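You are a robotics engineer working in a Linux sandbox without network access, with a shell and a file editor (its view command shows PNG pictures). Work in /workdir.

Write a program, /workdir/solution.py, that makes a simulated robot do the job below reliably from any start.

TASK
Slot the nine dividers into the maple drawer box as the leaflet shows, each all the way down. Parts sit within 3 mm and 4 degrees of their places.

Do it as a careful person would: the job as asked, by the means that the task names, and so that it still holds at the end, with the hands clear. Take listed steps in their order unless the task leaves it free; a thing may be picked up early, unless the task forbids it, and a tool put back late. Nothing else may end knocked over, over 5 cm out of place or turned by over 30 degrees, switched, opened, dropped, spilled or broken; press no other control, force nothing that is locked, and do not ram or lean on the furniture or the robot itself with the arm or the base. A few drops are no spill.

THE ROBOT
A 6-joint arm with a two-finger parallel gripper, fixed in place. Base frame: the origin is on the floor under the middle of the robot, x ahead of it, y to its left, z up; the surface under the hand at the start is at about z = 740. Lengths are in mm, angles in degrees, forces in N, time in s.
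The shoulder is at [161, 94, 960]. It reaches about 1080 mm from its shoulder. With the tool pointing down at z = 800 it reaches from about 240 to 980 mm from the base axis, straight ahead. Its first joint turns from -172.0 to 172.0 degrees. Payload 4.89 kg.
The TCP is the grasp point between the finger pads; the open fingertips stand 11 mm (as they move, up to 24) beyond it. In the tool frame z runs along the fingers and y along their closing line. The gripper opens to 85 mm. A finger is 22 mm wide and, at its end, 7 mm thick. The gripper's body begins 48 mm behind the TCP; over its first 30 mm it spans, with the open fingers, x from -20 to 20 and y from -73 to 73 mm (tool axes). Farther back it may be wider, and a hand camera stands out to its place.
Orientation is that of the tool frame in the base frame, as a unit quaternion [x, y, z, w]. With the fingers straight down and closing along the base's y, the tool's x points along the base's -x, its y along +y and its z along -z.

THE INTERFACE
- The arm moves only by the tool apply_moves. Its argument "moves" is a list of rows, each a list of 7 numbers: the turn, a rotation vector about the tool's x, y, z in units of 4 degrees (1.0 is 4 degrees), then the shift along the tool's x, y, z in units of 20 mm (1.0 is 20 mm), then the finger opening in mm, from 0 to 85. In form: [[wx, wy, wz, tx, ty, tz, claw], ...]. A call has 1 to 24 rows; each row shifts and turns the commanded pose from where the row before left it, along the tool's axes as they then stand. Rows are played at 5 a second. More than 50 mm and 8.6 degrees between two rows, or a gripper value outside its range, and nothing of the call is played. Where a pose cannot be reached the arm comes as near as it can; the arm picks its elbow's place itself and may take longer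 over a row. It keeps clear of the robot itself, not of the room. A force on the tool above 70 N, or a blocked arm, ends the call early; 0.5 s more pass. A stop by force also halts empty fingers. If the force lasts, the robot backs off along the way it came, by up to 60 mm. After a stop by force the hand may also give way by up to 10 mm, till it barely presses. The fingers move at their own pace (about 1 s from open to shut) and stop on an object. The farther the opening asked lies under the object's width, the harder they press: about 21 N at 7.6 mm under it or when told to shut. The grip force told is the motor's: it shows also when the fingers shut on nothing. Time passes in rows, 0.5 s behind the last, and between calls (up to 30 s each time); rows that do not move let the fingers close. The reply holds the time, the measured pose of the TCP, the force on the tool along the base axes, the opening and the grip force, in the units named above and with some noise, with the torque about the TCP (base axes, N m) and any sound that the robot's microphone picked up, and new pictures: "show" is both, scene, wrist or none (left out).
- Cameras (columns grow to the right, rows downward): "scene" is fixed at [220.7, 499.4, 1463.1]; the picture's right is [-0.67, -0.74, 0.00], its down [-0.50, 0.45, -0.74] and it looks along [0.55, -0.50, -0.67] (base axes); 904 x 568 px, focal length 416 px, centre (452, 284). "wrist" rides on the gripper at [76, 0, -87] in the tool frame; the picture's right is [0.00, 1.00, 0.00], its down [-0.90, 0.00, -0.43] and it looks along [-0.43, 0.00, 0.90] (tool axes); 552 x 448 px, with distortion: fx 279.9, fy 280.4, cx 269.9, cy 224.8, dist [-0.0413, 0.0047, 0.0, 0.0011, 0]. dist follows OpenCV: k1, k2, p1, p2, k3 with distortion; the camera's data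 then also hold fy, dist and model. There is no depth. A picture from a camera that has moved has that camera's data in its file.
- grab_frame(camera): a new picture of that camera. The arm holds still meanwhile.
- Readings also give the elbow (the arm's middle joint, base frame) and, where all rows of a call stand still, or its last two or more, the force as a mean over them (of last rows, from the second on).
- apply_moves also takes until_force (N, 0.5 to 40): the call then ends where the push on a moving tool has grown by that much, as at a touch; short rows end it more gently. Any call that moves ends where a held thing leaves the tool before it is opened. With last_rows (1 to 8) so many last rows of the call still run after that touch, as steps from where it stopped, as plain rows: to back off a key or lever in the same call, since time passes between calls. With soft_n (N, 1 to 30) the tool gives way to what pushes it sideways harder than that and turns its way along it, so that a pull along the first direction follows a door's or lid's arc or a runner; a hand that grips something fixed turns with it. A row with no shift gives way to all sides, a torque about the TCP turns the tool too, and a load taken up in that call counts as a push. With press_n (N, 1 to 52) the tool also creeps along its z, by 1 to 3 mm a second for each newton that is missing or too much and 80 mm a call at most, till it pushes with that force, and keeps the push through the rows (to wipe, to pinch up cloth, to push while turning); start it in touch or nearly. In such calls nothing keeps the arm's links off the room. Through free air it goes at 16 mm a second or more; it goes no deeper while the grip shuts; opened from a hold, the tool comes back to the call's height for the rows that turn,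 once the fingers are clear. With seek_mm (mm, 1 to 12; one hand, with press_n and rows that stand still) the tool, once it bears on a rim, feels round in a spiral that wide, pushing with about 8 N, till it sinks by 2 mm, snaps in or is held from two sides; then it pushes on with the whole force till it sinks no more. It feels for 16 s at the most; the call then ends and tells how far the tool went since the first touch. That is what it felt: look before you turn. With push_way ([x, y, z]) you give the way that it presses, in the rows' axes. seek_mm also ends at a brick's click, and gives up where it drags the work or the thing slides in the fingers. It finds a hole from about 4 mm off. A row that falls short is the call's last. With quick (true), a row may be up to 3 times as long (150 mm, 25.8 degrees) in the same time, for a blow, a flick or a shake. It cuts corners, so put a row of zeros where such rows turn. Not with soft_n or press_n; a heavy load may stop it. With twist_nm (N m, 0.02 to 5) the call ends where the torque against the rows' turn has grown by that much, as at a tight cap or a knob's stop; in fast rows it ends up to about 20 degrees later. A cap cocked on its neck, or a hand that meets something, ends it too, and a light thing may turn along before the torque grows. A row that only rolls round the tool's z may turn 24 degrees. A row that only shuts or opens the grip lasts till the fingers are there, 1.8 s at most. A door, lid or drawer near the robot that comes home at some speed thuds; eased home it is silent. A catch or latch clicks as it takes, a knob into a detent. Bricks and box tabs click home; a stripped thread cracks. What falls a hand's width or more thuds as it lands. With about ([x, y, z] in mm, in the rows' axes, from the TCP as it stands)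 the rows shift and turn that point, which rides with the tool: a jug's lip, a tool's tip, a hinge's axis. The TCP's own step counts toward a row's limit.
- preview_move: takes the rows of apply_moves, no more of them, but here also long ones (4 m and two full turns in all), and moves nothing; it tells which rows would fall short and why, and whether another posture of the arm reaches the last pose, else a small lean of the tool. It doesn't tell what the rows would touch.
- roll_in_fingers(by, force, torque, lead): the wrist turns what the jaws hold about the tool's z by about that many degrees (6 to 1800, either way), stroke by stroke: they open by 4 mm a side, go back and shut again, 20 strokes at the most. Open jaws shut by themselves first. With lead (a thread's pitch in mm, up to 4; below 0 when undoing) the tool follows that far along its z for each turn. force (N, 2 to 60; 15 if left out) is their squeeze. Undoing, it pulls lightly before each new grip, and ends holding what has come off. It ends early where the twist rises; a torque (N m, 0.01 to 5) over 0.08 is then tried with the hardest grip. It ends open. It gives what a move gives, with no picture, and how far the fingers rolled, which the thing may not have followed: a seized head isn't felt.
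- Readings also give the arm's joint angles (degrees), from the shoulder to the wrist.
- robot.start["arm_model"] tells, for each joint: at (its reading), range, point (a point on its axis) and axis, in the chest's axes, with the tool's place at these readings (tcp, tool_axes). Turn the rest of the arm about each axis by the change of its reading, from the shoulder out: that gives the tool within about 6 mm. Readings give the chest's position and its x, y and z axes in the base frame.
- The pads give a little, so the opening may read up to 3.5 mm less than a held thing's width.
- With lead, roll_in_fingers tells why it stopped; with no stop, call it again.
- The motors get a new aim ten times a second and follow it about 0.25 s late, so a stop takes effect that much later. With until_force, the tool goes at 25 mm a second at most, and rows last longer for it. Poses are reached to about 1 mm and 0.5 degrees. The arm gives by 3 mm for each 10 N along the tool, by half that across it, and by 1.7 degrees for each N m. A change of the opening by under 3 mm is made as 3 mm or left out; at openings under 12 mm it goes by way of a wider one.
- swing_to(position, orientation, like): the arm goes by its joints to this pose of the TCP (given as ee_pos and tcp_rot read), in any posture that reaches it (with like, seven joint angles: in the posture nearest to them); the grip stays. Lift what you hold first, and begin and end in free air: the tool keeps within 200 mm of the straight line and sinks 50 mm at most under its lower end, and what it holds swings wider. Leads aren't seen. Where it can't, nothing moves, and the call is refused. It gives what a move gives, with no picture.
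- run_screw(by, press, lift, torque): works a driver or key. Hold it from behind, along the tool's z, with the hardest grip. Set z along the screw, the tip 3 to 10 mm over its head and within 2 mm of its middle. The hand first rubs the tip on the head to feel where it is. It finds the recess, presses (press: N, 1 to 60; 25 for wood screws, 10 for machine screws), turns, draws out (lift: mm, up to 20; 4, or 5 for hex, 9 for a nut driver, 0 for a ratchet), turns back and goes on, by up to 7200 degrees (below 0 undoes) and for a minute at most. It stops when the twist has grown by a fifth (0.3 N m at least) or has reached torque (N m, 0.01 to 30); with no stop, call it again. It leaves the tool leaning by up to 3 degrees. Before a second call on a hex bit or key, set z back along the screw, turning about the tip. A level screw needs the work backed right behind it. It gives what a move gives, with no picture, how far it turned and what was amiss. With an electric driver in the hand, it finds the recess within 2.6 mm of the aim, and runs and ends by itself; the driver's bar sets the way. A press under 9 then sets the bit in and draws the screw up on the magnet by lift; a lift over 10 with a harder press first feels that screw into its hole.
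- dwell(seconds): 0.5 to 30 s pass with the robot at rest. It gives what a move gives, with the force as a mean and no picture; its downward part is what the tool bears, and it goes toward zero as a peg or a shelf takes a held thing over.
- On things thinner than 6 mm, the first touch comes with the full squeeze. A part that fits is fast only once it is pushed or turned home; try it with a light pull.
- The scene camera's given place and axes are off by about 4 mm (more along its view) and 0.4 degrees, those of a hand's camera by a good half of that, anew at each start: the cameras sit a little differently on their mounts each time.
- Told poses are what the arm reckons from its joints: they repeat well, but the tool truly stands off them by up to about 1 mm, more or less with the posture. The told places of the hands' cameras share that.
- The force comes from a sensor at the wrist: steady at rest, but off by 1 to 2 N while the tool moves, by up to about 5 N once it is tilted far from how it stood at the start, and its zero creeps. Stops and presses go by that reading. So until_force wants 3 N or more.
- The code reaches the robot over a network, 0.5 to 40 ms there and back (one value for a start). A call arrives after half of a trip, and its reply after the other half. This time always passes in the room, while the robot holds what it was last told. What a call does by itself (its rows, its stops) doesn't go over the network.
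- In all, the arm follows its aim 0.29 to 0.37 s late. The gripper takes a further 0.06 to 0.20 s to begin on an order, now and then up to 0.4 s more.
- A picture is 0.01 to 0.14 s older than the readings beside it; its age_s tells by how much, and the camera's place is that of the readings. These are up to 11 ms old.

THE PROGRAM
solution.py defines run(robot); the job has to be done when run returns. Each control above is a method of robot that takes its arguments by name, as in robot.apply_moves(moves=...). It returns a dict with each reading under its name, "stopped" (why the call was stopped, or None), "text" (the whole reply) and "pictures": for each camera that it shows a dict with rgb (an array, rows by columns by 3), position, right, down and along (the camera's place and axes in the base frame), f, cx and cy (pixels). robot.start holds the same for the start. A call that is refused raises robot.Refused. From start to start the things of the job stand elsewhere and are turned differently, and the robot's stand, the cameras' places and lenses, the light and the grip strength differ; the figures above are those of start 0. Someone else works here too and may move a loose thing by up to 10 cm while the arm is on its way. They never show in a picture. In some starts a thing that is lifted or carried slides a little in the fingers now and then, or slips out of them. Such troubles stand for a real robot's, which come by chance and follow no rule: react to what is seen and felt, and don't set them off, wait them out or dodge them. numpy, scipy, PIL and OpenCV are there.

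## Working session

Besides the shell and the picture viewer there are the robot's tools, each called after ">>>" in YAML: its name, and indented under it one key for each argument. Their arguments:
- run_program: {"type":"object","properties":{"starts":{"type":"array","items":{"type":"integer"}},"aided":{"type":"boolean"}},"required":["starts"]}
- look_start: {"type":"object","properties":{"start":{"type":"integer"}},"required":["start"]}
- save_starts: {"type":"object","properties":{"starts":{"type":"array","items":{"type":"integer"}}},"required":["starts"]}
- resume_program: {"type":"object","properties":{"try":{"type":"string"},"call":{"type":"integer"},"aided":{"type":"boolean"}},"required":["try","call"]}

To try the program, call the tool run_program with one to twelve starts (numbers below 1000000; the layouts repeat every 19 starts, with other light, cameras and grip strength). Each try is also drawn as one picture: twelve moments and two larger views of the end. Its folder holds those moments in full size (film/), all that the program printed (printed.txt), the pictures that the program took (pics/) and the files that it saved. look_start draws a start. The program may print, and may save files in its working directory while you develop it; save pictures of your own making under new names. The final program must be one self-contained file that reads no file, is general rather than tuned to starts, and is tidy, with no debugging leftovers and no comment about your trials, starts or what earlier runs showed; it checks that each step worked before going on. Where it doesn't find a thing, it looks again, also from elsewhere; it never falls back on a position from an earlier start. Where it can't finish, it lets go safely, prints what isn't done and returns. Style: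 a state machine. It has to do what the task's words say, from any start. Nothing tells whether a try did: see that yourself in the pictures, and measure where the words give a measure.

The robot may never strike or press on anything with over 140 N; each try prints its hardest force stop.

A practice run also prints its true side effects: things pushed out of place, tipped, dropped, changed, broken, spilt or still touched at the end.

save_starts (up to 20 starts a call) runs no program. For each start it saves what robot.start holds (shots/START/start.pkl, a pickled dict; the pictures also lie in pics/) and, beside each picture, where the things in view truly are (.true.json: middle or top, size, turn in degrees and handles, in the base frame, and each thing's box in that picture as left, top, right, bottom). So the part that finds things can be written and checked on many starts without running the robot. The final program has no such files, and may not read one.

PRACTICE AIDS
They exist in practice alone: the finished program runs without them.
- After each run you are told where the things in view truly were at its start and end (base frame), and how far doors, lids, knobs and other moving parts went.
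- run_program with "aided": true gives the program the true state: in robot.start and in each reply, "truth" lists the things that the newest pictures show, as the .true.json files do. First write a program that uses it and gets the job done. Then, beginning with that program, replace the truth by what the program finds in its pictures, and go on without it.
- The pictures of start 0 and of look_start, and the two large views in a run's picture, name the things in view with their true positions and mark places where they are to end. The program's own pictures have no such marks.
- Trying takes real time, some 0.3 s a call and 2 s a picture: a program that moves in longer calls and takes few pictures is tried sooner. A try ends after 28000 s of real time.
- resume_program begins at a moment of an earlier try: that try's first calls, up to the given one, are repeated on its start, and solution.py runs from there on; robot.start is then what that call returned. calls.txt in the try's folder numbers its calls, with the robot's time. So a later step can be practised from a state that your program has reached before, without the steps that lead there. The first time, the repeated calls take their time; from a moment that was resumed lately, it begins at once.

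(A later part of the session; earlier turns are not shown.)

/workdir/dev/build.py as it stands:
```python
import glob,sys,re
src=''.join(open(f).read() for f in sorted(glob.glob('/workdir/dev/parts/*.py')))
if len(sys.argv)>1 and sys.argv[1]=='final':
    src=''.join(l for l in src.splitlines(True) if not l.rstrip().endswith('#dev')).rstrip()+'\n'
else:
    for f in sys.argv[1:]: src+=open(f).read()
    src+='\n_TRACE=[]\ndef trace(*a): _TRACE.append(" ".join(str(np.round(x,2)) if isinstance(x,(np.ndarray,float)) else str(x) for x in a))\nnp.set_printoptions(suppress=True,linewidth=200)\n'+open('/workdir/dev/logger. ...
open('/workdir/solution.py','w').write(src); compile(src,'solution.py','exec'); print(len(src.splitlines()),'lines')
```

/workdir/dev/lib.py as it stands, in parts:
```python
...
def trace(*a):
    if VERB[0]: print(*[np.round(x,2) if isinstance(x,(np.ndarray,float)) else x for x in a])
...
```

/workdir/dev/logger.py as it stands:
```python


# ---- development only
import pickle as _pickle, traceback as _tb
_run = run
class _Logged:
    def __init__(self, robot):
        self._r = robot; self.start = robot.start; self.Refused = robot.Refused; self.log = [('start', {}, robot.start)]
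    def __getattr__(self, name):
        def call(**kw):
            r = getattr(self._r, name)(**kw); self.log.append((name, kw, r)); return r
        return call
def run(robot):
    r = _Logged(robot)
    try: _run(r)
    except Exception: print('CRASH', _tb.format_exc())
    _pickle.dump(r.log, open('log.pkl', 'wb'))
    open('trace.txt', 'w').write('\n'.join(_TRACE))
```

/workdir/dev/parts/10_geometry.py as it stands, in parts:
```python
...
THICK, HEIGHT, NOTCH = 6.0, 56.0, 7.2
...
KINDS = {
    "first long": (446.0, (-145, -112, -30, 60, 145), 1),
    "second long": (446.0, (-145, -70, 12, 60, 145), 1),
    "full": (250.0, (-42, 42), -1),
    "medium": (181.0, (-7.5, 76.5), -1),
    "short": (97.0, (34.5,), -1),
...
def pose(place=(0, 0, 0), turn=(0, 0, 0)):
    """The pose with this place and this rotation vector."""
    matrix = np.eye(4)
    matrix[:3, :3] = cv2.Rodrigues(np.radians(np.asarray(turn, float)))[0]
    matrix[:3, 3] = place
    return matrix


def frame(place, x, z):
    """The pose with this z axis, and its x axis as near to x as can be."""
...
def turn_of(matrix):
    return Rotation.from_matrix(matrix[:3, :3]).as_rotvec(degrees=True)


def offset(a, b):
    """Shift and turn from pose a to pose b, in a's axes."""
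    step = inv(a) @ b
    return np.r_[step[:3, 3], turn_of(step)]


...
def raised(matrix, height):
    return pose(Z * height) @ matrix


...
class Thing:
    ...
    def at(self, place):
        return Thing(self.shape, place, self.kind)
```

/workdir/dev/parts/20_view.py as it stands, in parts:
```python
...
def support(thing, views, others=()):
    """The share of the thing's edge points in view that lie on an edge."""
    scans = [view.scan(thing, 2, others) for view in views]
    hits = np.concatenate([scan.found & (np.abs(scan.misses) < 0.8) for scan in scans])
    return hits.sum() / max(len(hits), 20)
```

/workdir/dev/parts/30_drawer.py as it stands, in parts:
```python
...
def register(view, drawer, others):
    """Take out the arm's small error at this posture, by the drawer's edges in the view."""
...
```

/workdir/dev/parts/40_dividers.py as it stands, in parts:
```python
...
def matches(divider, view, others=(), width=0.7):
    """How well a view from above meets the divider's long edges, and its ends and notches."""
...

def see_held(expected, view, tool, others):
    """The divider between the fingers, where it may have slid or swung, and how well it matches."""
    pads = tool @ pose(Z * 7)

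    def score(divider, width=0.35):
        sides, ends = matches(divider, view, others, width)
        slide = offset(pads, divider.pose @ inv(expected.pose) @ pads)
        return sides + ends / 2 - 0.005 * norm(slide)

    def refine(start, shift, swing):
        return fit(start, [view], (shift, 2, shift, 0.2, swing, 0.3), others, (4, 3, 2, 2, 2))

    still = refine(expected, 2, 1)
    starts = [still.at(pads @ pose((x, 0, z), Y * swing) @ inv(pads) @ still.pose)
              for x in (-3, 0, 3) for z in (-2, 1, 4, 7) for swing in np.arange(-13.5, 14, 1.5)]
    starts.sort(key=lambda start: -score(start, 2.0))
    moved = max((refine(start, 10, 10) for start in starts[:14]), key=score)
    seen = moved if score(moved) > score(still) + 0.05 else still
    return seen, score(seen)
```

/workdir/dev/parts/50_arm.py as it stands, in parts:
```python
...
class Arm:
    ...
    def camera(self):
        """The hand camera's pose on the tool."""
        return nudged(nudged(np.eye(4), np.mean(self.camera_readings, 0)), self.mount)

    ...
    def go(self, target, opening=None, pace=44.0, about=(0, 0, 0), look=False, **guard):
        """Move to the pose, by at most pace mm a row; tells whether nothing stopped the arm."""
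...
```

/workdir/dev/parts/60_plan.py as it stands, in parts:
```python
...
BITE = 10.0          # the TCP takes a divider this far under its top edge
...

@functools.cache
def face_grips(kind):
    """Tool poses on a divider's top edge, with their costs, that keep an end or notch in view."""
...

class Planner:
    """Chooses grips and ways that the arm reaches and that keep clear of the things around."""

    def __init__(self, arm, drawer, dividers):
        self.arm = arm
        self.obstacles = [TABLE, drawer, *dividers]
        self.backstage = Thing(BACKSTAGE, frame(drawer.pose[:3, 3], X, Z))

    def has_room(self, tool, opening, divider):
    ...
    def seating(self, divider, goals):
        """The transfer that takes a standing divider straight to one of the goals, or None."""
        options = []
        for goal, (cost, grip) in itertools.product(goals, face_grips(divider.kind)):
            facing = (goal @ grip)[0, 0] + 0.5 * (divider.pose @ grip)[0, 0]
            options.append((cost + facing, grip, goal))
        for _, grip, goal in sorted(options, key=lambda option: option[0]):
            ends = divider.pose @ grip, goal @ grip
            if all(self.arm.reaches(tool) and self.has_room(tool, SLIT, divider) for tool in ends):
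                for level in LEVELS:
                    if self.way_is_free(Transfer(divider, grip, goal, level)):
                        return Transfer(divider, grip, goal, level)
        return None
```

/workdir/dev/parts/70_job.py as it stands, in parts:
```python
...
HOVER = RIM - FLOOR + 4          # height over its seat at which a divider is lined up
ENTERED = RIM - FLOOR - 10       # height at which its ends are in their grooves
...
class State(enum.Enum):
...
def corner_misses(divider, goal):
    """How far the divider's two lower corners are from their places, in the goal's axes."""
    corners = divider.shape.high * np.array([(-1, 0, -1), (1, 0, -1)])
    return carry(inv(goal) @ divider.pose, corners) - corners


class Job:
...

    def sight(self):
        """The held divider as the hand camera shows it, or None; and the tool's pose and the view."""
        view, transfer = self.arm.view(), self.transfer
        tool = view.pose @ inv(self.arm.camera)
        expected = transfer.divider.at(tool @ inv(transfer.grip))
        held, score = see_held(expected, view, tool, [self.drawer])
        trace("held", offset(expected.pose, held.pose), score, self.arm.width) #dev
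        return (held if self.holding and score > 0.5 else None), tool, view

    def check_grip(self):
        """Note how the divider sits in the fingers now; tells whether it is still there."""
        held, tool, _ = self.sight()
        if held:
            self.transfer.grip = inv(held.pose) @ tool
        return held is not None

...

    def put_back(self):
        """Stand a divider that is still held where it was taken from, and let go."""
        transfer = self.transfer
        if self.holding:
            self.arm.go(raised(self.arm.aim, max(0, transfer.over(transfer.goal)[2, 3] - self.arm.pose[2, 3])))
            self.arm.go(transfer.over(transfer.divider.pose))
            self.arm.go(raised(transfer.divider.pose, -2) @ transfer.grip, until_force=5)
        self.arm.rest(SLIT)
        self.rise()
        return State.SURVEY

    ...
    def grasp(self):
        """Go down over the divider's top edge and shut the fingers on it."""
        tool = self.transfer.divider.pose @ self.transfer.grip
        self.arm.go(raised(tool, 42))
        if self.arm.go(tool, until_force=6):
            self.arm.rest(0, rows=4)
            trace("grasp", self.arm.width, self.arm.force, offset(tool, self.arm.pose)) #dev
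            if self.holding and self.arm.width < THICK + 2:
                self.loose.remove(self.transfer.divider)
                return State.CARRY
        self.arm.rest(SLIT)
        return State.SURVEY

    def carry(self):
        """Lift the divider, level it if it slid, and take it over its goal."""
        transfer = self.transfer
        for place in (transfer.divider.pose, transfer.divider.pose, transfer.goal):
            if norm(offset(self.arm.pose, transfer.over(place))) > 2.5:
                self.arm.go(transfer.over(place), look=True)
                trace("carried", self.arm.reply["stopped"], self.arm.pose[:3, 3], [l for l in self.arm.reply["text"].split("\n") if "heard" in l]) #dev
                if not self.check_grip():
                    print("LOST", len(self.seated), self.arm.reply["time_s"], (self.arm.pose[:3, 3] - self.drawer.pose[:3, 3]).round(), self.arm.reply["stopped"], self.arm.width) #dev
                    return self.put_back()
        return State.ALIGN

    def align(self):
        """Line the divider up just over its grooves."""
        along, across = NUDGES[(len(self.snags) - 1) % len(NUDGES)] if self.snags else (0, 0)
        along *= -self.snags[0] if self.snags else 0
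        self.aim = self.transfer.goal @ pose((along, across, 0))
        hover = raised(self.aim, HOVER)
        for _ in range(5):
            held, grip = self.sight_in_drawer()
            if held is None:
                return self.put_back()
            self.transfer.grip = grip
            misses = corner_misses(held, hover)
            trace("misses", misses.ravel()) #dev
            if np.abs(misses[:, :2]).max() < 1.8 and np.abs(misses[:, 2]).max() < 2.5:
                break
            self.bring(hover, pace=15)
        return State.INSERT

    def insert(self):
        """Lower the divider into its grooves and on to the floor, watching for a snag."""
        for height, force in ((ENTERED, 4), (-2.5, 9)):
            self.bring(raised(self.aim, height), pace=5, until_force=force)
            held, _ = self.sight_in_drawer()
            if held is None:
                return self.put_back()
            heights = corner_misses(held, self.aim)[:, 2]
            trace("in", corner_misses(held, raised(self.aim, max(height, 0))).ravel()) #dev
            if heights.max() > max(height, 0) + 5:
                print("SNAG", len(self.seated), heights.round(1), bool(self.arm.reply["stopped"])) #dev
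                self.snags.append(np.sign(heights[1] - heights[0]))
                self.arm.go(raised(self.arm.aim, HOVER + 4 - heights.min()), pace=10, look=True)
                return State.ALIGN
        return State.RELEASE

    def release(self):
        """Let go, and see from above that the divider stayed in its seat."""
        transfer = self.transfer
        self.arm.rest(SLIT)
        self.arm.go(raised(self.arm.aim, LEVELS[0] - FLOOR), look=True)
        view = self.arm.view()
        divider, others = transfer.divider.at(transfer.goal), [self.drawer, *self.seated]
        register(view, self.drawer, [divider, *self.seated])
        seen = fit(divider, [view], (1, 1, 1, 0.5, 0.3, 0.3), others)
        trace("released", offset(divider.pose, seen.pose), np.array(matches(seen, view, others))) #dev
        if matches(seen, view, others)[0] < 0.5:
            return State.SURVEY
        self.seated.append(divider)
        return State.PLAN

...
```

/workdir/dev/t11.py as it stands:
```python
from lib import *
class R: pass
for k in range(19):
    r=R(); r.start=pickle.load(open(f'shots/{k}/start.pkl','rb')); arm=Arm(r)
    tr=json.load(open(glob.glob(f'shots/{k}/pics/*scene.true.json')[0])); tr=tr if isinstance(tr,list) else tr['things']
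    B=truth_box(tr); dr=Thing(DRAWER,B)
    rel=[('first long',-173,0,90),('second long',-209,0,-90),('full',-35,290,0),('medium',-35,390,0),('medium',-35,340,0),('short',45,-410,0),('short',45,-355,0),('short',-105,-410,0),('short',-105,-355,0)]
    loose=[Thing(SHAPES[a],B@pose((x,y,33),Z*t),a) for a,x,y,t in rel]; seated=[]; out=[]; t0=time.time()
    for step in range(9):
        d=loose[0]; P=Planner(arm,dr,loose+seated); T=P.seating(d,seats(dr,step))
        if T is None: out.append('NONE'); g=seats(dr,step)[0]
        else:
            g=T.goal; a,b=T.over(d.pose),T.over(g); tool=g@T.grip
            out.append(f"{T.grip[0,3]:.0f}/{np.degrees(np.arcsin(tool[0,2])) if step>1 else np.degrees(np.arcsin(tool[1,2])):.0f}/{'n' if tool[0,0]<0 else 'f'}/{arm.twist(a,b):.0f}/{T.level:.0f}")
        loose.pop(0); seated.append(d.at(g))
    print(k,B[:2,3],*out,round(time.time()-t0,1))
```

```bash
cd /workdir && python3 - <<'E'
p='dev/parts/60_plan.py'; s=open(p).read()
old=s[s.index('@functools.cache\ndef face_grips'):s.index('class Planner')]
new='''def face_grips(kind, eye):
    """Tool poses on a divider's top edge, with their costs.

    From the eye, the hand camera's place on the tool, an end's face or a notch's root has to
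    show, since that tells how the divider sits in the fingers.
    """
    length, notches, opens = KINDS[kind]
    notches = notches if opens > 0 else ()
    marks, slant, leeway = (notches, 10, 3.5) if notches else ((-length / 2, length / 2), 20, 9)
    marks = np.array([(x, 0, HEIGHT / 2) for x in marks])
    reach = min(length / 2 - 18, 90)
    grips = []
    for x in np.arange(-reach, reach + 1, 3):
        if all(abs(x - notch) > 16 for notch in notches):
            for side, lean in itertools.product((1, -1), (0, -7, 7, -14, 14, -21, 21, -30, 30)):
                grip = pose((x, 0, HEIGHT / 2 - BITE), Y * lean) @ frame((0, 0, 0), side * X, -Z)
                rays = carry(grip, eye) - marks
                misses = np.abs(np.degrees(np.arctan2(side * rays[:, 0], rays[:, 2])) - slant)
                miss = misses[carry(inv(grip), marks)[:, 0] > 28].min(initial=90) / leeway
                if miss < 1:
                    grips.append((3 * miss + abs(x) / 30 + abs(lean) / 3, grip))
    return grips


'''
s=s.replace(old,new).replace('''        for goal, (cost, grip) in itertools.product(goals, face_grips(divider.kind)):''','''        grips = face_grips(divider.kind, self.arm.camera[:3, 3])
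        for goal, (cost, grip) in itertools.product(goals, grips):''')
open(p,'w').write(s)

p='dev/parts/40_dividers.py'; s=open(p).read()
s=s.replace("still = refine(expected, 2, 1)","still = refine(expected, 1.5, 0.4)")
s=s.replace("def see_held(expected, view, tool, others):","def see_held(expected, view, tool):").replace("matches(divider, view, others, width)\n        slide","matches(divider, view, (), width)\n        slide").replace("(shift, 2, shift, 0.2, swing, 0.3), others, (4, 3, 2, 2, 2))","(shift, 2, shift, 0.2, swing, 0.3), reaches=(4, 3, 2, 2, 2))")
open(p,'w').write(s)

p='dev/parts/70_job.py'; s=open(p).read()
old=s[s.index('    def sight(self)'):s.index('    def put_back(')]
new='''    def see_grip(self, view):
        """Note how the divider sits in the fingers now; gives it, or None if it is not seen there."""
        transfer = self.transfer
        tool = view.pose @ inv(self.arm.camera)
        held, score = see_held(transfer.divider.at(tool @ inv(transfer.grip)), view, tool)
        trace("held", offset(tool @ inv(transfer.grip), held.pose), score, self.arm.width, truth_of(self.arm.reply, held)) #dev
        if not self.holding or score < 0.7:
            return None
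        transfer.grip = inv(held.pose) @ tool
        return held

    def see_drawer(self, view, held):
        """Note by how much the arm's reckoning is off the drawer here; tells whether it is seen."""
        first, others = view.pose, [*self.seated, *self.loose, held]
        register(view, self.drawer, others)
        self.slack = first @ inv(view.pose)
        trace("drawer", offset(first, view.pose), support(self.drawer, [view], others)) #dev
        return support(self.drawer, [view], others) > 0.6

    def tool_for(self, place):
        """The tool's pose that brings the held divider to this pose by the drawer."""
        return self.slack @ place @ self.transfer.grip

'''
s=s.replace(old,new)
s=s.replace("if not self.check_grip():","if not self.see_grip(self.arm.view()):")
s=s.replace('''                self.loose.remove(self.transfer.divider)
''','''                self.loose.remove(self.transfer.divider)
                self.transfer.grip = inv(self.transfer.divider.pose) @ self.arm.pose
''')
old=s[s.index('        hover = raised(self.aim, HOVER)'):s.index('    def release(')]
new='''        hover = raised(self.aim, HOVER)
        for _ in range(5):
            view = self.arm.view()
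            held = self.see_grip(view)
            if not held or not self.see_drawer(view, held):
                return self.put_back()
            misses = corner_misses(held, self.slack @ hover)
            trace("misses", misses.ravel()) #dev
            if np.abs(misses[:, :2]).max() < 1.8 and np.abs(misses[:, 2]).max() < 2.5:
                break
            self.arm.go(self.tool_for(hover), pace=15, look=True)
        return State.INSERT

    def insert(self):
        """Lower the divider into its grooves and on to the floor; a snag stops the tool early."""
        arm = self.arm
        if arm.go(self.tool_for(raised(self.aim, ENTERED)), pace=5, until_force=4):
            arm.go(self.tool_for(raised(self.aim, -3)), pace=5, until_force=8)
        height = (arm.pose - self.tool_for(self.aim))[2, 3]
        trace("in", height, arm.force, str(arm.reply["stopped"])[:40]) #dev
        if not self.holding:
            return self.put_back()
        if height < 2:
            return State.RELEASE
        print("SNAG", len(self.seated), height.round(1)) #dev
        before = self.transfer.grip
        arm.go(raised(arm.aim, HOVER + 12 - height), pace=10, look=True)
        self.see_grip(arm.view())
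        self.snags.append(1 if turn_of(before @ inv(self.transfer.grip))[1] < 0 else -1)
        return State.ALIGN

'''
s=s.replace(old,new)
open(p,'w').write(s)
s=open('dev/logger.py').read()
s=s.replace("_run = run\n",'''def truth_of(reply, thing):
    ts=[t for t in reply.get('truth',[]) if 'divider' in t['name'] and t['size'][0]==2*thing.shape.high[0]]
    if not ts: return ''
    t=min(ts,key=lambda t:norm(t['centre']-thing.pose[:3,3])); rise=abs(thing.pose[2,0])*t['size'][0]
    return f"| err {np.round(thing.pose[:3,3]-t['centre'],1)} rise {rise:.0f}/{t['foot_top_z'][1]-t['foot_top_z'][0]-56:.0f} yaw {t['yaw']} tilt {t['tilt']}"
_run = run
''').replace("    _pickle.dump(r.log","    print('cpu',round(__import__('time').process_time()))\n    _pickle.dump(r.log")
open('dev/logger.py','w').write(s)
E
python3 dev/t11.py | cut -c1-170 | sed -n '1p;2p;5p;9p;18p;19p'; python3 dev/build.py
```

```text
0 [735. 110.] -3/0/f/0/118 -9/0/n/180/118 -78/0/n/0/94 -42/0/n/0/94 42/0/n/-180/94 -0/0/n/0/118 -0/0/n/0/118 -0/0/n/180/118 -0/0/n/180/118 0.8
1 [835.  10.] -3/0/f/0/118 -9/0/n/180/118 -78/0/n/0/94 -42/0/n/0/94 42/0/n/-180/94 -12/0/n/0/118 -0/0/n/0/118 -0/0/n/180/118 -0/0/n/180/118 0.9
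4 [835.  60.] -3/0/f/0/118 -9/0/n/180/118 -78/0/n/0/94 -42/0/n/0/94 42/0/n/-180/94 -0/0/n/0/118 -0/0/n/0/118 -0/0/n/180/118 -0/0/n/180/118 0.8
8 [885. 110.] -3/0/f/0/118 -9/0/n/180/118 -78/0/n/0/94 -42/0/n/0/94 -42/0/f/-180/94 12/7/n/0/118 -4/0/n/0/118 8/0/n/180/118 2/0/n/180/118 1.1
17 [885.  60.] -3/0/f/0/118 -6/0/n/180/118 -78/0/n/0/94 -42/0/n/0/94 -42/0/f/-180/94 NONE 12/7/n/0/118 6/0/n/180/118 2/0/n/180/118 1.4
18 [885. 160.] -3/0/f/0/118 -9/0/n/180/118 -78/0/n/0/94 -36/7/n/0/94 NONE -4/0/n/0/118 -0/0/n/0/118 -12/7/n/180/118 6/0/n/180/118 1.6
1312 lines
```

```bash
cd /workdir && wc -l dev/parts/*.py && cat dev/parts/10_geometry.py dev/parts/20_view.py
```

```text
  256 dev/parts/10_geometry.py
  184 dev/parts/20_view.py
   96 dev/parts/30_drawer.py
  220 dev/parts/40_dividers.py
  155 dev/parts/50_arm.py
   95 dev/parts/60_plan.py
  278 dev/parts/70_job.py
 1284 total
"""Slot nine dividers into a drawer box, guided by the hand camera and the wrist force.

Lengths are in mm and angles in degrees.  A pose is a 4 x 4 matrix.  The drawer's frame
stands on the table under the middle of its inside: x across it, y along it away from the
white front, z up.  A divider's frame is at its middle: x along it, y through it, z to its
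top edge.
"""
import collections
import enum
import functools
import itertools
from dataclasses import dataclass

import cv2
import numpy as np
from numpy.linalg import inv, norm
from scipy import ndimage
from scipy.spatial.transform import Rotation

# ------------------------------------------------------------------ the kit and its leaflet

TABLE_Z = 740.0
INSIDE = (122.0, 220.0)          # half sizes of the drawer's inside
WALL, FLOOR, RIM = 13.0, 12.0, 72.0
FRONT = ((-148.0, -251.0, 0.0), (148.0, -233.0, 98.0))
HANDLE = ((-85.0, -291.0, 40.0), (85.0, -251.0, 62.0))
GROOVE = 7.0
SIDE_GROOVES = {-1: (145, 60, -30, -112), 1: (145, 12, -70, -145)}
END_GROOVES = (-42, 42)
THICK, HEIGHT, NOTCH = 6.0, 56.0, 7.2
ROOT = 0.5                       # a notch reaches this far beyond a divider's middle
CHAMFER = (1.8, 3.4)

# name: length, places of the notches, edge that they open to (1 top, -1 bottom)
KINDS = {
    "first long": (446.0, (-145, -112, -30, 60, 145), 1),
    "second long": (446.0, (-145, -70, 12, 60, 145), 1),
    "full": (250.0, (-42, 42), -1),
    "medium": (181.0, (-7.5, 76.5), -1),
    "short": (97.0, (34.5,), -1),
}

# the leaflet's steps in their order: kind, x, y and turn in the drawer's frame
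LEAFLET = (
    ("first long", -42.0, 0, 90), ("second long", 42.0, 0, 90), ("full", 0.0, 145, 0),
    ("medium", -34.5, 60, 0), ("medium", 34.5, -145, 180),
    ("short", -76.5, -30, 0), ("short", -76.5, -112, 0),
    ("short", 76.5, 12, 180), ("short", 76.5, -70, 180),
)

# ------------------------------------------------------------------------- poses and shapes

X, Y, Z = np.eye(3)


def pose(place=(0, 0, 0), turn=(0, 0, 0)):
    """The pose with this place and this rotation vector."""
    matrix = np.eye(4)
    matrix[:3, :3] = cv2.Rodrigues(np.radians(np.asarray(turn, float)))[0]
    matrix[:3, 3] = place
    return matrix


def frame(place, x, z):
    """The pose with this z axis, and its x axis as near to x as can be."""
    z = unit(z)
    y = unit(np.cross(z, x))
    matrix = pose(place)
    matrix[:3, :3] = np.column_stack([np.cross(y, z), y, z])
    return matrix


def unit(vectors):
    return vectors / np.maximum(norm(vectors, axis=-1, keepdims=True), 1e-9)


def carry(matrix, points):
    return np.asarray(points, float) @ matrix[:3, :3].T + matrix[:3, 3]


def turn_of(matrix):
    return Rotation.from_matrix(matrix[:3, :3]).as_rotvec(degrees=True)


def offset(a, b):
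    """Shift and turn from pose a to pose b, in a's axes."""
    step = inv(a) @ b
    return np.r_[step[:3, 3], turn_of(step)]


def nudged(matrix, step):
    return matrix @ pose(step[:3], step[3:])


def raised(matrix, height):
    return pose(Z * height) @ matrix


def grid(low, high, pitch):
    """Points that fill a block, at most a pitch apart."""
    axes = [np.linspace(a, b, int(np.ceil((b - a) / pitch)) + 1) for a, b in zip(low, high)]
    return np.stack(np.meshgrid(*axes, indexing="ij"), -1).reshape(-1, 3)


class Shape:
    """Blocks that fill a thing, and points on the edges by which it is recognised.

    An edge is given by its ends and, for both faces that meet there, normal and width.
    """

    def __init__(self, blocks, edges=(), pitch=2.5):
        self.blocks = np.array(blocks, float)
        rows = []
        for start, end, (normal_a, width_a), (normal_b, width_b) in edges:
            run = np.subtract(end, start)
            count = max(3, int(norm(run) / pitch))
            margin = min(0.25, 2.5 / norm(run))
            for share in np.linspace(margin, 1 - margin, count):
                rows.append(np.r_[start + share * run, unit(run), normal_a, normal_b,
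                                  width_a, width_b])
        rows = np.reshape(rows, (-1, 14))
        self.points, self.tangents = rows[:, :3], rows[:, 3:6]
        self.normals, self.widths = rows[:, 6:12].reshape(-1, 2, 3), rows[:, 12:]
        self.low, self.high = self.blocks[:, 0].min(0), self.blocks[:, 1].max(0)


def spans(low, high, gaps, width):
    """The stretches from low to high that remain between gaps of this width."""
    cuts = [low, *(g + s * width / 2 for g in sorted(gaps) for s in (-1, 1)), high]
    return list(zip(cuts[::2], cuts[1::2]))


def drawer_shape():
    (hx, hy), deep = INSIDE, RIM - FLOOR
    ox, oy = hx + WALL, hy + WALL
    blocks = [((-ox, -oy, 0), (ox, oy, FLOOR)), FRONT, HANDLE,
              ((-ox, -oy, 0), (-hx, oy, RIM)), ((hx, -oy, 0), (ox, oy, RIM)),
              ((-ox, -oy, 0), (ox, -hy, RIM)), ((-ox, hy, 0), (ox, oy, RIM))]
    edges = []
    for side in (-1, 1):
        for out, run, half, reach, grooves in ((side * X, Y, hx, hy, SIDE_GROOVES[side]),
                                               (side * Y, X, hy, hx, END_GROOVES)):
            foot, lip = out * half + Z * FLOOR, out * half + Z * RIM
            for a, b in spans(-reach, reach, grooves, GROOVE + 6):
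                edges.append((lip + a * run, lip + b * run, (Z, WALL), (-out, deep)))
                edges.append((foot + a * run, foot + b * run, (Z, 200), (-out, deep)))
            for groove, way in itertools.product(grooves, (-1, 1)):
                at = foot + run * (groove + way * GROOVE / 2)
                edges.append((at + Z * 6, at + Z * (deep - 6), (-out, GROOVE), (-out, GROOVE)))
            if out[1] >= 0:
                lip = lip + out * WALL
                edges.append((lip - reach * run, lip + reach * run, (Z, WALL), (out, RIM)))
    (x0, y0, _), (x1, y1, top) = FRONT
    for y, out in ((y0, -Y), (y1, Y)):
        edges.append((np.r_[x0, y, top], np.r_[x1, y, top], (Z, y1 - y0), (out, top - RIM)))
    return Shape(blocks, edges, 5.0)


def divider_shape(length, notches=(), opens=1):
    hx, hy, hz = length / 2, THICK / 2, HEIGHT / 2
    run, rise = CHAMFER
    half = ((NOTCH / 2 + run, hz), (NOTCH / 2, hz - rise), (NOTCH / 2, -ROOT))
    cut = [(-x, z) for x, z in half] + list(half[::-1])
    cuts = [(notch + x, opens * z) for notch in notches for x, z in cut]
    top, bottom = (cuts[::-1], []) if opens > 0 else ([], cuts)
    outline = [(-hx, rise - hz), (run - hx, -hz), *bottom, (hx - run, -hz), (hx, rise - hz),
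               (hx, hz), *top, (-hx, hz)]
    corners = np.array([(x, 0, z) for x, z in outline])
    sides = np.roll(corners, -1, 0) - corners
    faces = list(zip(np.cross(Y, unit(sides)), norm(sides, axis=1)))
    edges = []
    for number, (corner, side) in enumerate(zip(corners, sides)):
        edges.append((corner - hy * Y, corner + hy * Y, faces[number - 1], faces[number]))
        if norm(side) > 2 * NOTCH:
            edges += [(corner + out * hy, corner + side + out * hy,
                       (faces[number][0], THICK), (out, HEIGHT)) for out in (-Y, Y)]
    whole, toothed = sorted((-opens * hz, -opens * ROOT)), sorted((opens * hz, -opens * ROOT))
    blocks = [((-hx, -hy, whole[0]), (hx, hy, whole[1]))]
    blocks += [((a, -hy, toothed[0]), (b, hy, toothed[1]))
               for a, b in spans(-hx, hx, notches, NOTCH + 2 * run)]
    return Shape(blocks, edges)


def fingertip(opening):
    """How far the fingertips stand beyond the TCP."""
    return 24 - 13 * ((opening - 10) / 75) ** 2


@functools.cache
def hand_shape(opening):
    """The gripper with its camera, in the tool's frame."""
    pad, tip = opening / 2, fingertip(opening)
    finger = [((-11, pad, tip - 38), (11, pad + 7, tip)),
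              ((-11, pad, tip - 44), (11, pad + 15, tip - 10)),
              ((-19, pad, -30), (19, min(pad + 28, 73), tip - 42)),
              ((-19, pad, -34), (19, min(pad + 37, 73), -24)),
              ((-19, 0, -48), (19, min(pad + 45, 73), -32))]
    mirrored = [((x0, -y1, z0), (x1, -y0, z1)) for (x0, y0, z0), (x1, y1, z1) in finger]
    body = [((-20, -73, -80), (20, 73, -48)), ((-42, -42, -240), (42, 42, -80)),
            ((42, -25, -125), (104, 25, -78)), ((-62, -25, -122), (-42, 25, -85))]
    return Shape(finger + mirrored + body)


DRAWER = drawer_shape()
SHAPES = {kind: divider_shape(*data) for kind, data in KINDS.items()}
BLANKS = {length: divider_shape(length) for length, _, _ in KINDS.values()}
COVERS = {length: Shape([(blank.low - 3, blank.high + 3)]) for length, blank in BLANKS.items()}


@dataclass(eq=False)
class Thing:
    shape: Shape
    pose: np.ndarray
    kind: str = ""

    def first_hit(self, eye, rays):
        """How far each ray from the eye goes till it meets the thing, in ray lengths."""
        start = carry(inv(self.pose), eye)
        rates = 1 / (rays @ self.pose[:3, :3] + 1e-12)
        nearest = np.full(rays.shape[:-1], np.inf)
        for low, high in self.shape.blocks:
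            a, b = (low - start) * rates, (high - start) * rates
            enter, leave = np.minimum(a, b).max(-1), np.maximum(a, b).min(-1)
            nearest = np.where((enter < leave) & (leave > 0), np.minimum(nearest, enter), nearest)
        return nearest

    def distance(self, points):
        """How far each point lies from the thing."""
        local = carry(inv(self.pose), points)[..., None, :]
        low, high = self.shape.blocks[:, 0], self.shape.blocks[:, 1]
        return norm(np.maximum(np.maximum(low - local, local - high), 0), axis=-1).min(-1)

    def extents(self, axes):
        """Middles and half sizes of the thing's blocks along these axes."""
        blocks = self.shape.blocks
        return (carry(self.pose, blocks.mean(1)) @ axes.T,
                np.ptp(blocks, axis=1) / 2 @ np.abs(axes @ self.pose[:3, :3]).T)

    def gap(self, other):
        """How far the two things are apart at least; below 0 where they run into each other."""
        mine, theirs = self.pose[:3, :3].T, other.pose[:3, :3].T
        crosses = np.cross(mine[:, None], theirs).reshape(-1, 3)
        axes = np.vstack([mine, theirs, unit(crosses[norm(crosses, axis=1) > 0.05])])
        (middle_a, half_a), (middle_b, half_b) = self.extents(axes), other.extents(axes)
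        return (np.abs(middle_a[:, None] - middle_b) - half_a[:, None] - half_b).max(-1).min()

    @property
    def lowest(self):
        middles, halves = self.extents(Z[None])
        return (middles - halves).min()

    def at(self, place):
        return Thing(self.shape, place, self.kind)



# ----------------------------------------------------------------------------------- seeing

RED = 0.07      # what is this much redder than the table is a divider's wood
PLAIN = 0.04    # what is less red than this is none
STEP = 0.25     # pixels between the readings across an edge


def told_pose(picture):
    return frame(picture["position"], picture["right"], np.array(picture["along"]))


class View:
    """One picture with its camera.  The opening is given for pictures of the hand camera."""

    def __init__(self, picture, opening=None):
        self.pose = self.told = told_pose(picture)
        self.focal = np.array([picture["f"], picture.get("fy", picture["f"])])
        self.centre = np.array([picture["cx"], picture["cy"]])
        self.dist = np.array(picture.get("dist", np.zeros(5)), float)
        rgb = np.asarray(picture["rgb"], np.float32)
        self.size = np.array(rgb.shape[1::-1])
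        self.colours = cv2.GaussianBlur(rgb, (0, 0), 0.7)
        self.logs = np.log(self.colours + 8)
        self.free = self.beside_fingers(opening)
        green = self.logs[..., 1]
        bright = self.free & (green >= np.median(green[self.free]))
        tints = self.logs - np.median(self.logs[bright], axis=0)
        self.redness = tints @ np.float32([1, -1.335, 0.38])
        self.yellowness = tints @ np.float32([-1, 2, -1])

    def beside_fingers(self, opening):
        """The mask of what the gripper leaves free."""
        free = np.zeros(self.size[::-1], np.uint8)
        free[3:-3, 3:-3] = 1
        if opening is not None:
            wide, gap = 35 + 1.15 * opening, 2 + 1.15 * opening
            half = np.array([(gap, 12), (wide, 12), (wide + 12, 70), (wide + 70, 72),
                             (300, 165), (300, 240), (0, 240), (0, 160), (gap * 0.8, 160)])
            if opening < 12:
                half = np.vstack([half[:-3], [(0, 240), (0, 12)]])
            for side in (-1, 1):
                cv2.fillPoly(free, [np.int32(self.centre + half * (side, 1))], 0)
        return free > 0

    @property
    def eye(self):
        return self.pose[:3, 3]

    def project(self, points):
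        local = (points - self.eye) @ self.pose[:3, :3]
        depth = np.maximum(local[..., 2], 0.3 * norm(local, axis=-1) + 1e-6)
        x, y = local[..., 0] / depth, local[..., 1] / depth
        k1, k2, p1, p2, k3 = self.dist
        r = x * x + y * y
        scale = 1 + r * (k1 + r * (k2 + r * k3))
        bent = np.stack([x * scale + 2 * p1 * x * y + p2 * (r + 2 * x * x),
                         y * scale + 2 * p2 * x * y + p1 * (r + 2 * y * y)], -1)
        return np.where(local[..., 2:] > 0, bent * self.focal + self.centre, -1e3)

    def sample(self, image, pixels, method=cv2.INTER_LINEAR):
        """The image's values at these pixels, given as an array of any shape."""
        flat = pixels.reshape(-1, 2).astype(np.float32)
        padded = np.zeros((len(flat) // 1024 + 1, 1024, 2), np.float32)
        padded.reshape(-1, 2)[:len(flat)] = flat
        values = cv2.remap(image.astype(np.float32, copy=False), padded, None, method)
        values = values.reshape(-1, *image.shape[2:])[:len(flat)]
        return values.reshape(pixels.shape[:-1] + image.shape[2:])

    def shows(self, points, things=()):
        """Which points are in the picture, and hidden neither by the gripper nor by things."""
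        shown = self.sample(self.free, self.project(points), cv2.INTER_NEAREST) > 0
        for thing in things:
            rays = points[shown] - self.eye
            shown[shown] = thing.first_hit(self.eye, rays) > 1 - 1.5 / norm(rays, axis=-1)
        return shown

    def scan(self, thing, reach, others=(), by_outline=False):
        """Read the picture across the thing's edges, up to reach pixels to either side."""
        shape, axes = thing.shape, thing.pose[:3, :3]
        points, tangents = carry(thing.pose, shape.points), shape.tangents @ axes.T
        normals, rays = shape.normals @ axes.T, self.eye - points
        square = unit(rays - tangents * (rays * tangents).sum(1, keepdims=True))
        facing = np.einsum("nkj,nj->nk", normals, square)
        spread = facing * shape.widths * self.focal[0] / norm(rays, axis=1)[:, None]
        outline = (spread.max(1) > 0) & (spread.min(1) <= 0)
        usable = outline if by_outline else outline | (spread.min(1) > 3.5)
        usable = usable & (np.abs((unit(rays) * tangents).sum(1)) < 0.992)
        usable[usable] = self.shows(points[usable], [thing, *others])
        points, tangents, normals = points[usable], tangents[usable], normals[usable]

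        pixels = self.project(points)
        along = unit(self.project(points + 0.1 * tangents) - pixels)
        across = along[:, ::-1] * (-1, 1)
        slopes = np.stack([((self.project(points + 0.1 * axis) - pixels) * across).sum(1) / 0.1
                           for axis in (X, Y, Z)], 1)
        outward = np.where((slopes * normals.sum(1)).sum(1) < 0, -1, 1)[:, None]
        steps = np.arange(-reach - 0.75, reach + 0.76, STEP)
        line = pixels[:, None] + steps[:, None] * (across * outward)[:, None]
        image = np.clip(self.redness, 0, 2 * RED) if by_outline else self.colours
        profile = sum(self.sample(image, line + side * along[:, None], cv2.INTER_CUBIC)
                      for side in (-0.8, 0, 0.8)) / 3
        change = profile[:, 4:] - profile[:, :-4]
        strength = -change * 200 if by_outline else norm(change, axis=2)
        return Scan(points, slopes * outward, strength, reach)


class Scan:
    """Edge points in a view, how a shift moves each across its edge, and the edges near it."""

    def __init__(self, points, slopes, strength, reach):
        self.points, self.slopes = points, slopes
        before, middle, after = strength[:, :-2], strength[:, 1:-1], strength[:, 2:]
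        self.peaks = middle * ((middle >= before) & (middle >= after) & (middle > 3.5))
        steps = np.linspace(-reach, reach, middle.shape[1])
        best = np.argmax(self.peaks * np.exp(-0.5 * (steps / reach) ** 2), 1)
        at = np.arange(len(points)), best
        bend = np.minimum(before[at] - 2 * middle[at] + after[at], -1e-6)
        self.misses = steps[best] + STEP * np.clip(0.5 * (before[at] - after[at]) / bend, -1, 1)
        self.found = self.peaks[at] > 0

    def levers(self, moved):
        """How a shift and turn of this pose moves points that ride on it across their edges."""
        slopes = self.slopes @ moved[:3, :3]
        arms = carry(inv(moved), self.points)
        return np.hstack([slopes, np.radians(np.cross(arms, slopes))])


def vote(rows, peaks, spread):
    """The step, within the spread, that brings the most points onto edges."""
    if not len(rows):
        return np.zeros(len(spread))
    chance = np.random.default_rng(0)
    chosen = chance.permutation(len(rows))[:300]
    rows, peaks = np.float32(rows[chosen] / STEP), np.minimum(peaks[chosen], 14)
    starts, last = np.arange(len(rows)) * peaks.shape[1], peaks.shape[1] - 1
    best = np.zeros((1, len(spread)))
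    for share, blur, count in ((1, 1.5, 12000), (0.25, 1.0, 4000), (0.08, 0.6, 2000)):
        gains = ndimage.gaussian_filter1d(peaks, blur / STEP, axis=1, mode="constant")
        gains[:, [0, -1]] = 0
        tries = best[chance.integers(len(best), size=count)]
        tries = np.vstack([best, tries + chance.uniform(-share, share, tries.shape) * spread])
        columns = np.clip(np.float32(tries) @ rows.T + (last + 1) / 2, 0, last).astype(np.int32)
        best = tries[np.argsort(-gains.ravel()[columns + starts].sum(1))[:12]]
    return best[0]


def solve(rows, misses, drift, leeway, scale):
    """The step that best takes up the misses, ignoring outliers, within the leeway."""
    step = np.zeros(len(leeway))
    firmness = 1 / np.square(leeway)
    for width in scale * np.array([3, 2, 1, 1, 1]):
        weighted = rows.T / (1 + ((misses - rows @ step) / width) ** 2)
        step = np.linalg.solve(weighted @ rows + np.diag(firmness),
                               weighted @ misses - firmness * drift)
    return step


def search(thing, views, spread, reach, others=(), by_outline=False):
    """The thing, moved by up to the spread to where its edges roughly meet those in the views."""
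    scans = [view.scan(thing, reach, others, by_outline) for view in views]
    step = vote(np.vstack([scan.levers(thing.pose) for scan in scans]),
                np.vstack([scan.peaks for scan in scans]), np.array(spread, float))
    return thing.at(nudged(thing.pose, step))


def fit(thing, views, leeway, others=(), reaches=(3, 2, 2), expected=None):
    """The thing, moved so that its edges lie exactly on those in the views."""
    expected = thing.pose if expected is None else expected
    for reach in reaches:
        scans = [view.scan(thing, reach, others) for view in views]
        step = solve(np.vstack([scan.levers(thing.pose)[scan.found] for scan in scans]),
                     np.concatenate([scan.misses[scan.found] for scan in scans]),
                     offset(expected, thing.pose), np.array(leeway, float), reach / 5)
        thing = thing.at(nudged(thing.pose, step))
    return thing


def support(thing, views, others=()):
    """The share of the thing's edge points in view that lie on an edge."""
    scans = [view.scan(thing, 2, others) for view in views]
    hits = np.concatenate([scan.found & (np.abs(scan.misses) < 0.8) for scan in scans])
    return hits.sum() / max(len(hits), 20)
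```

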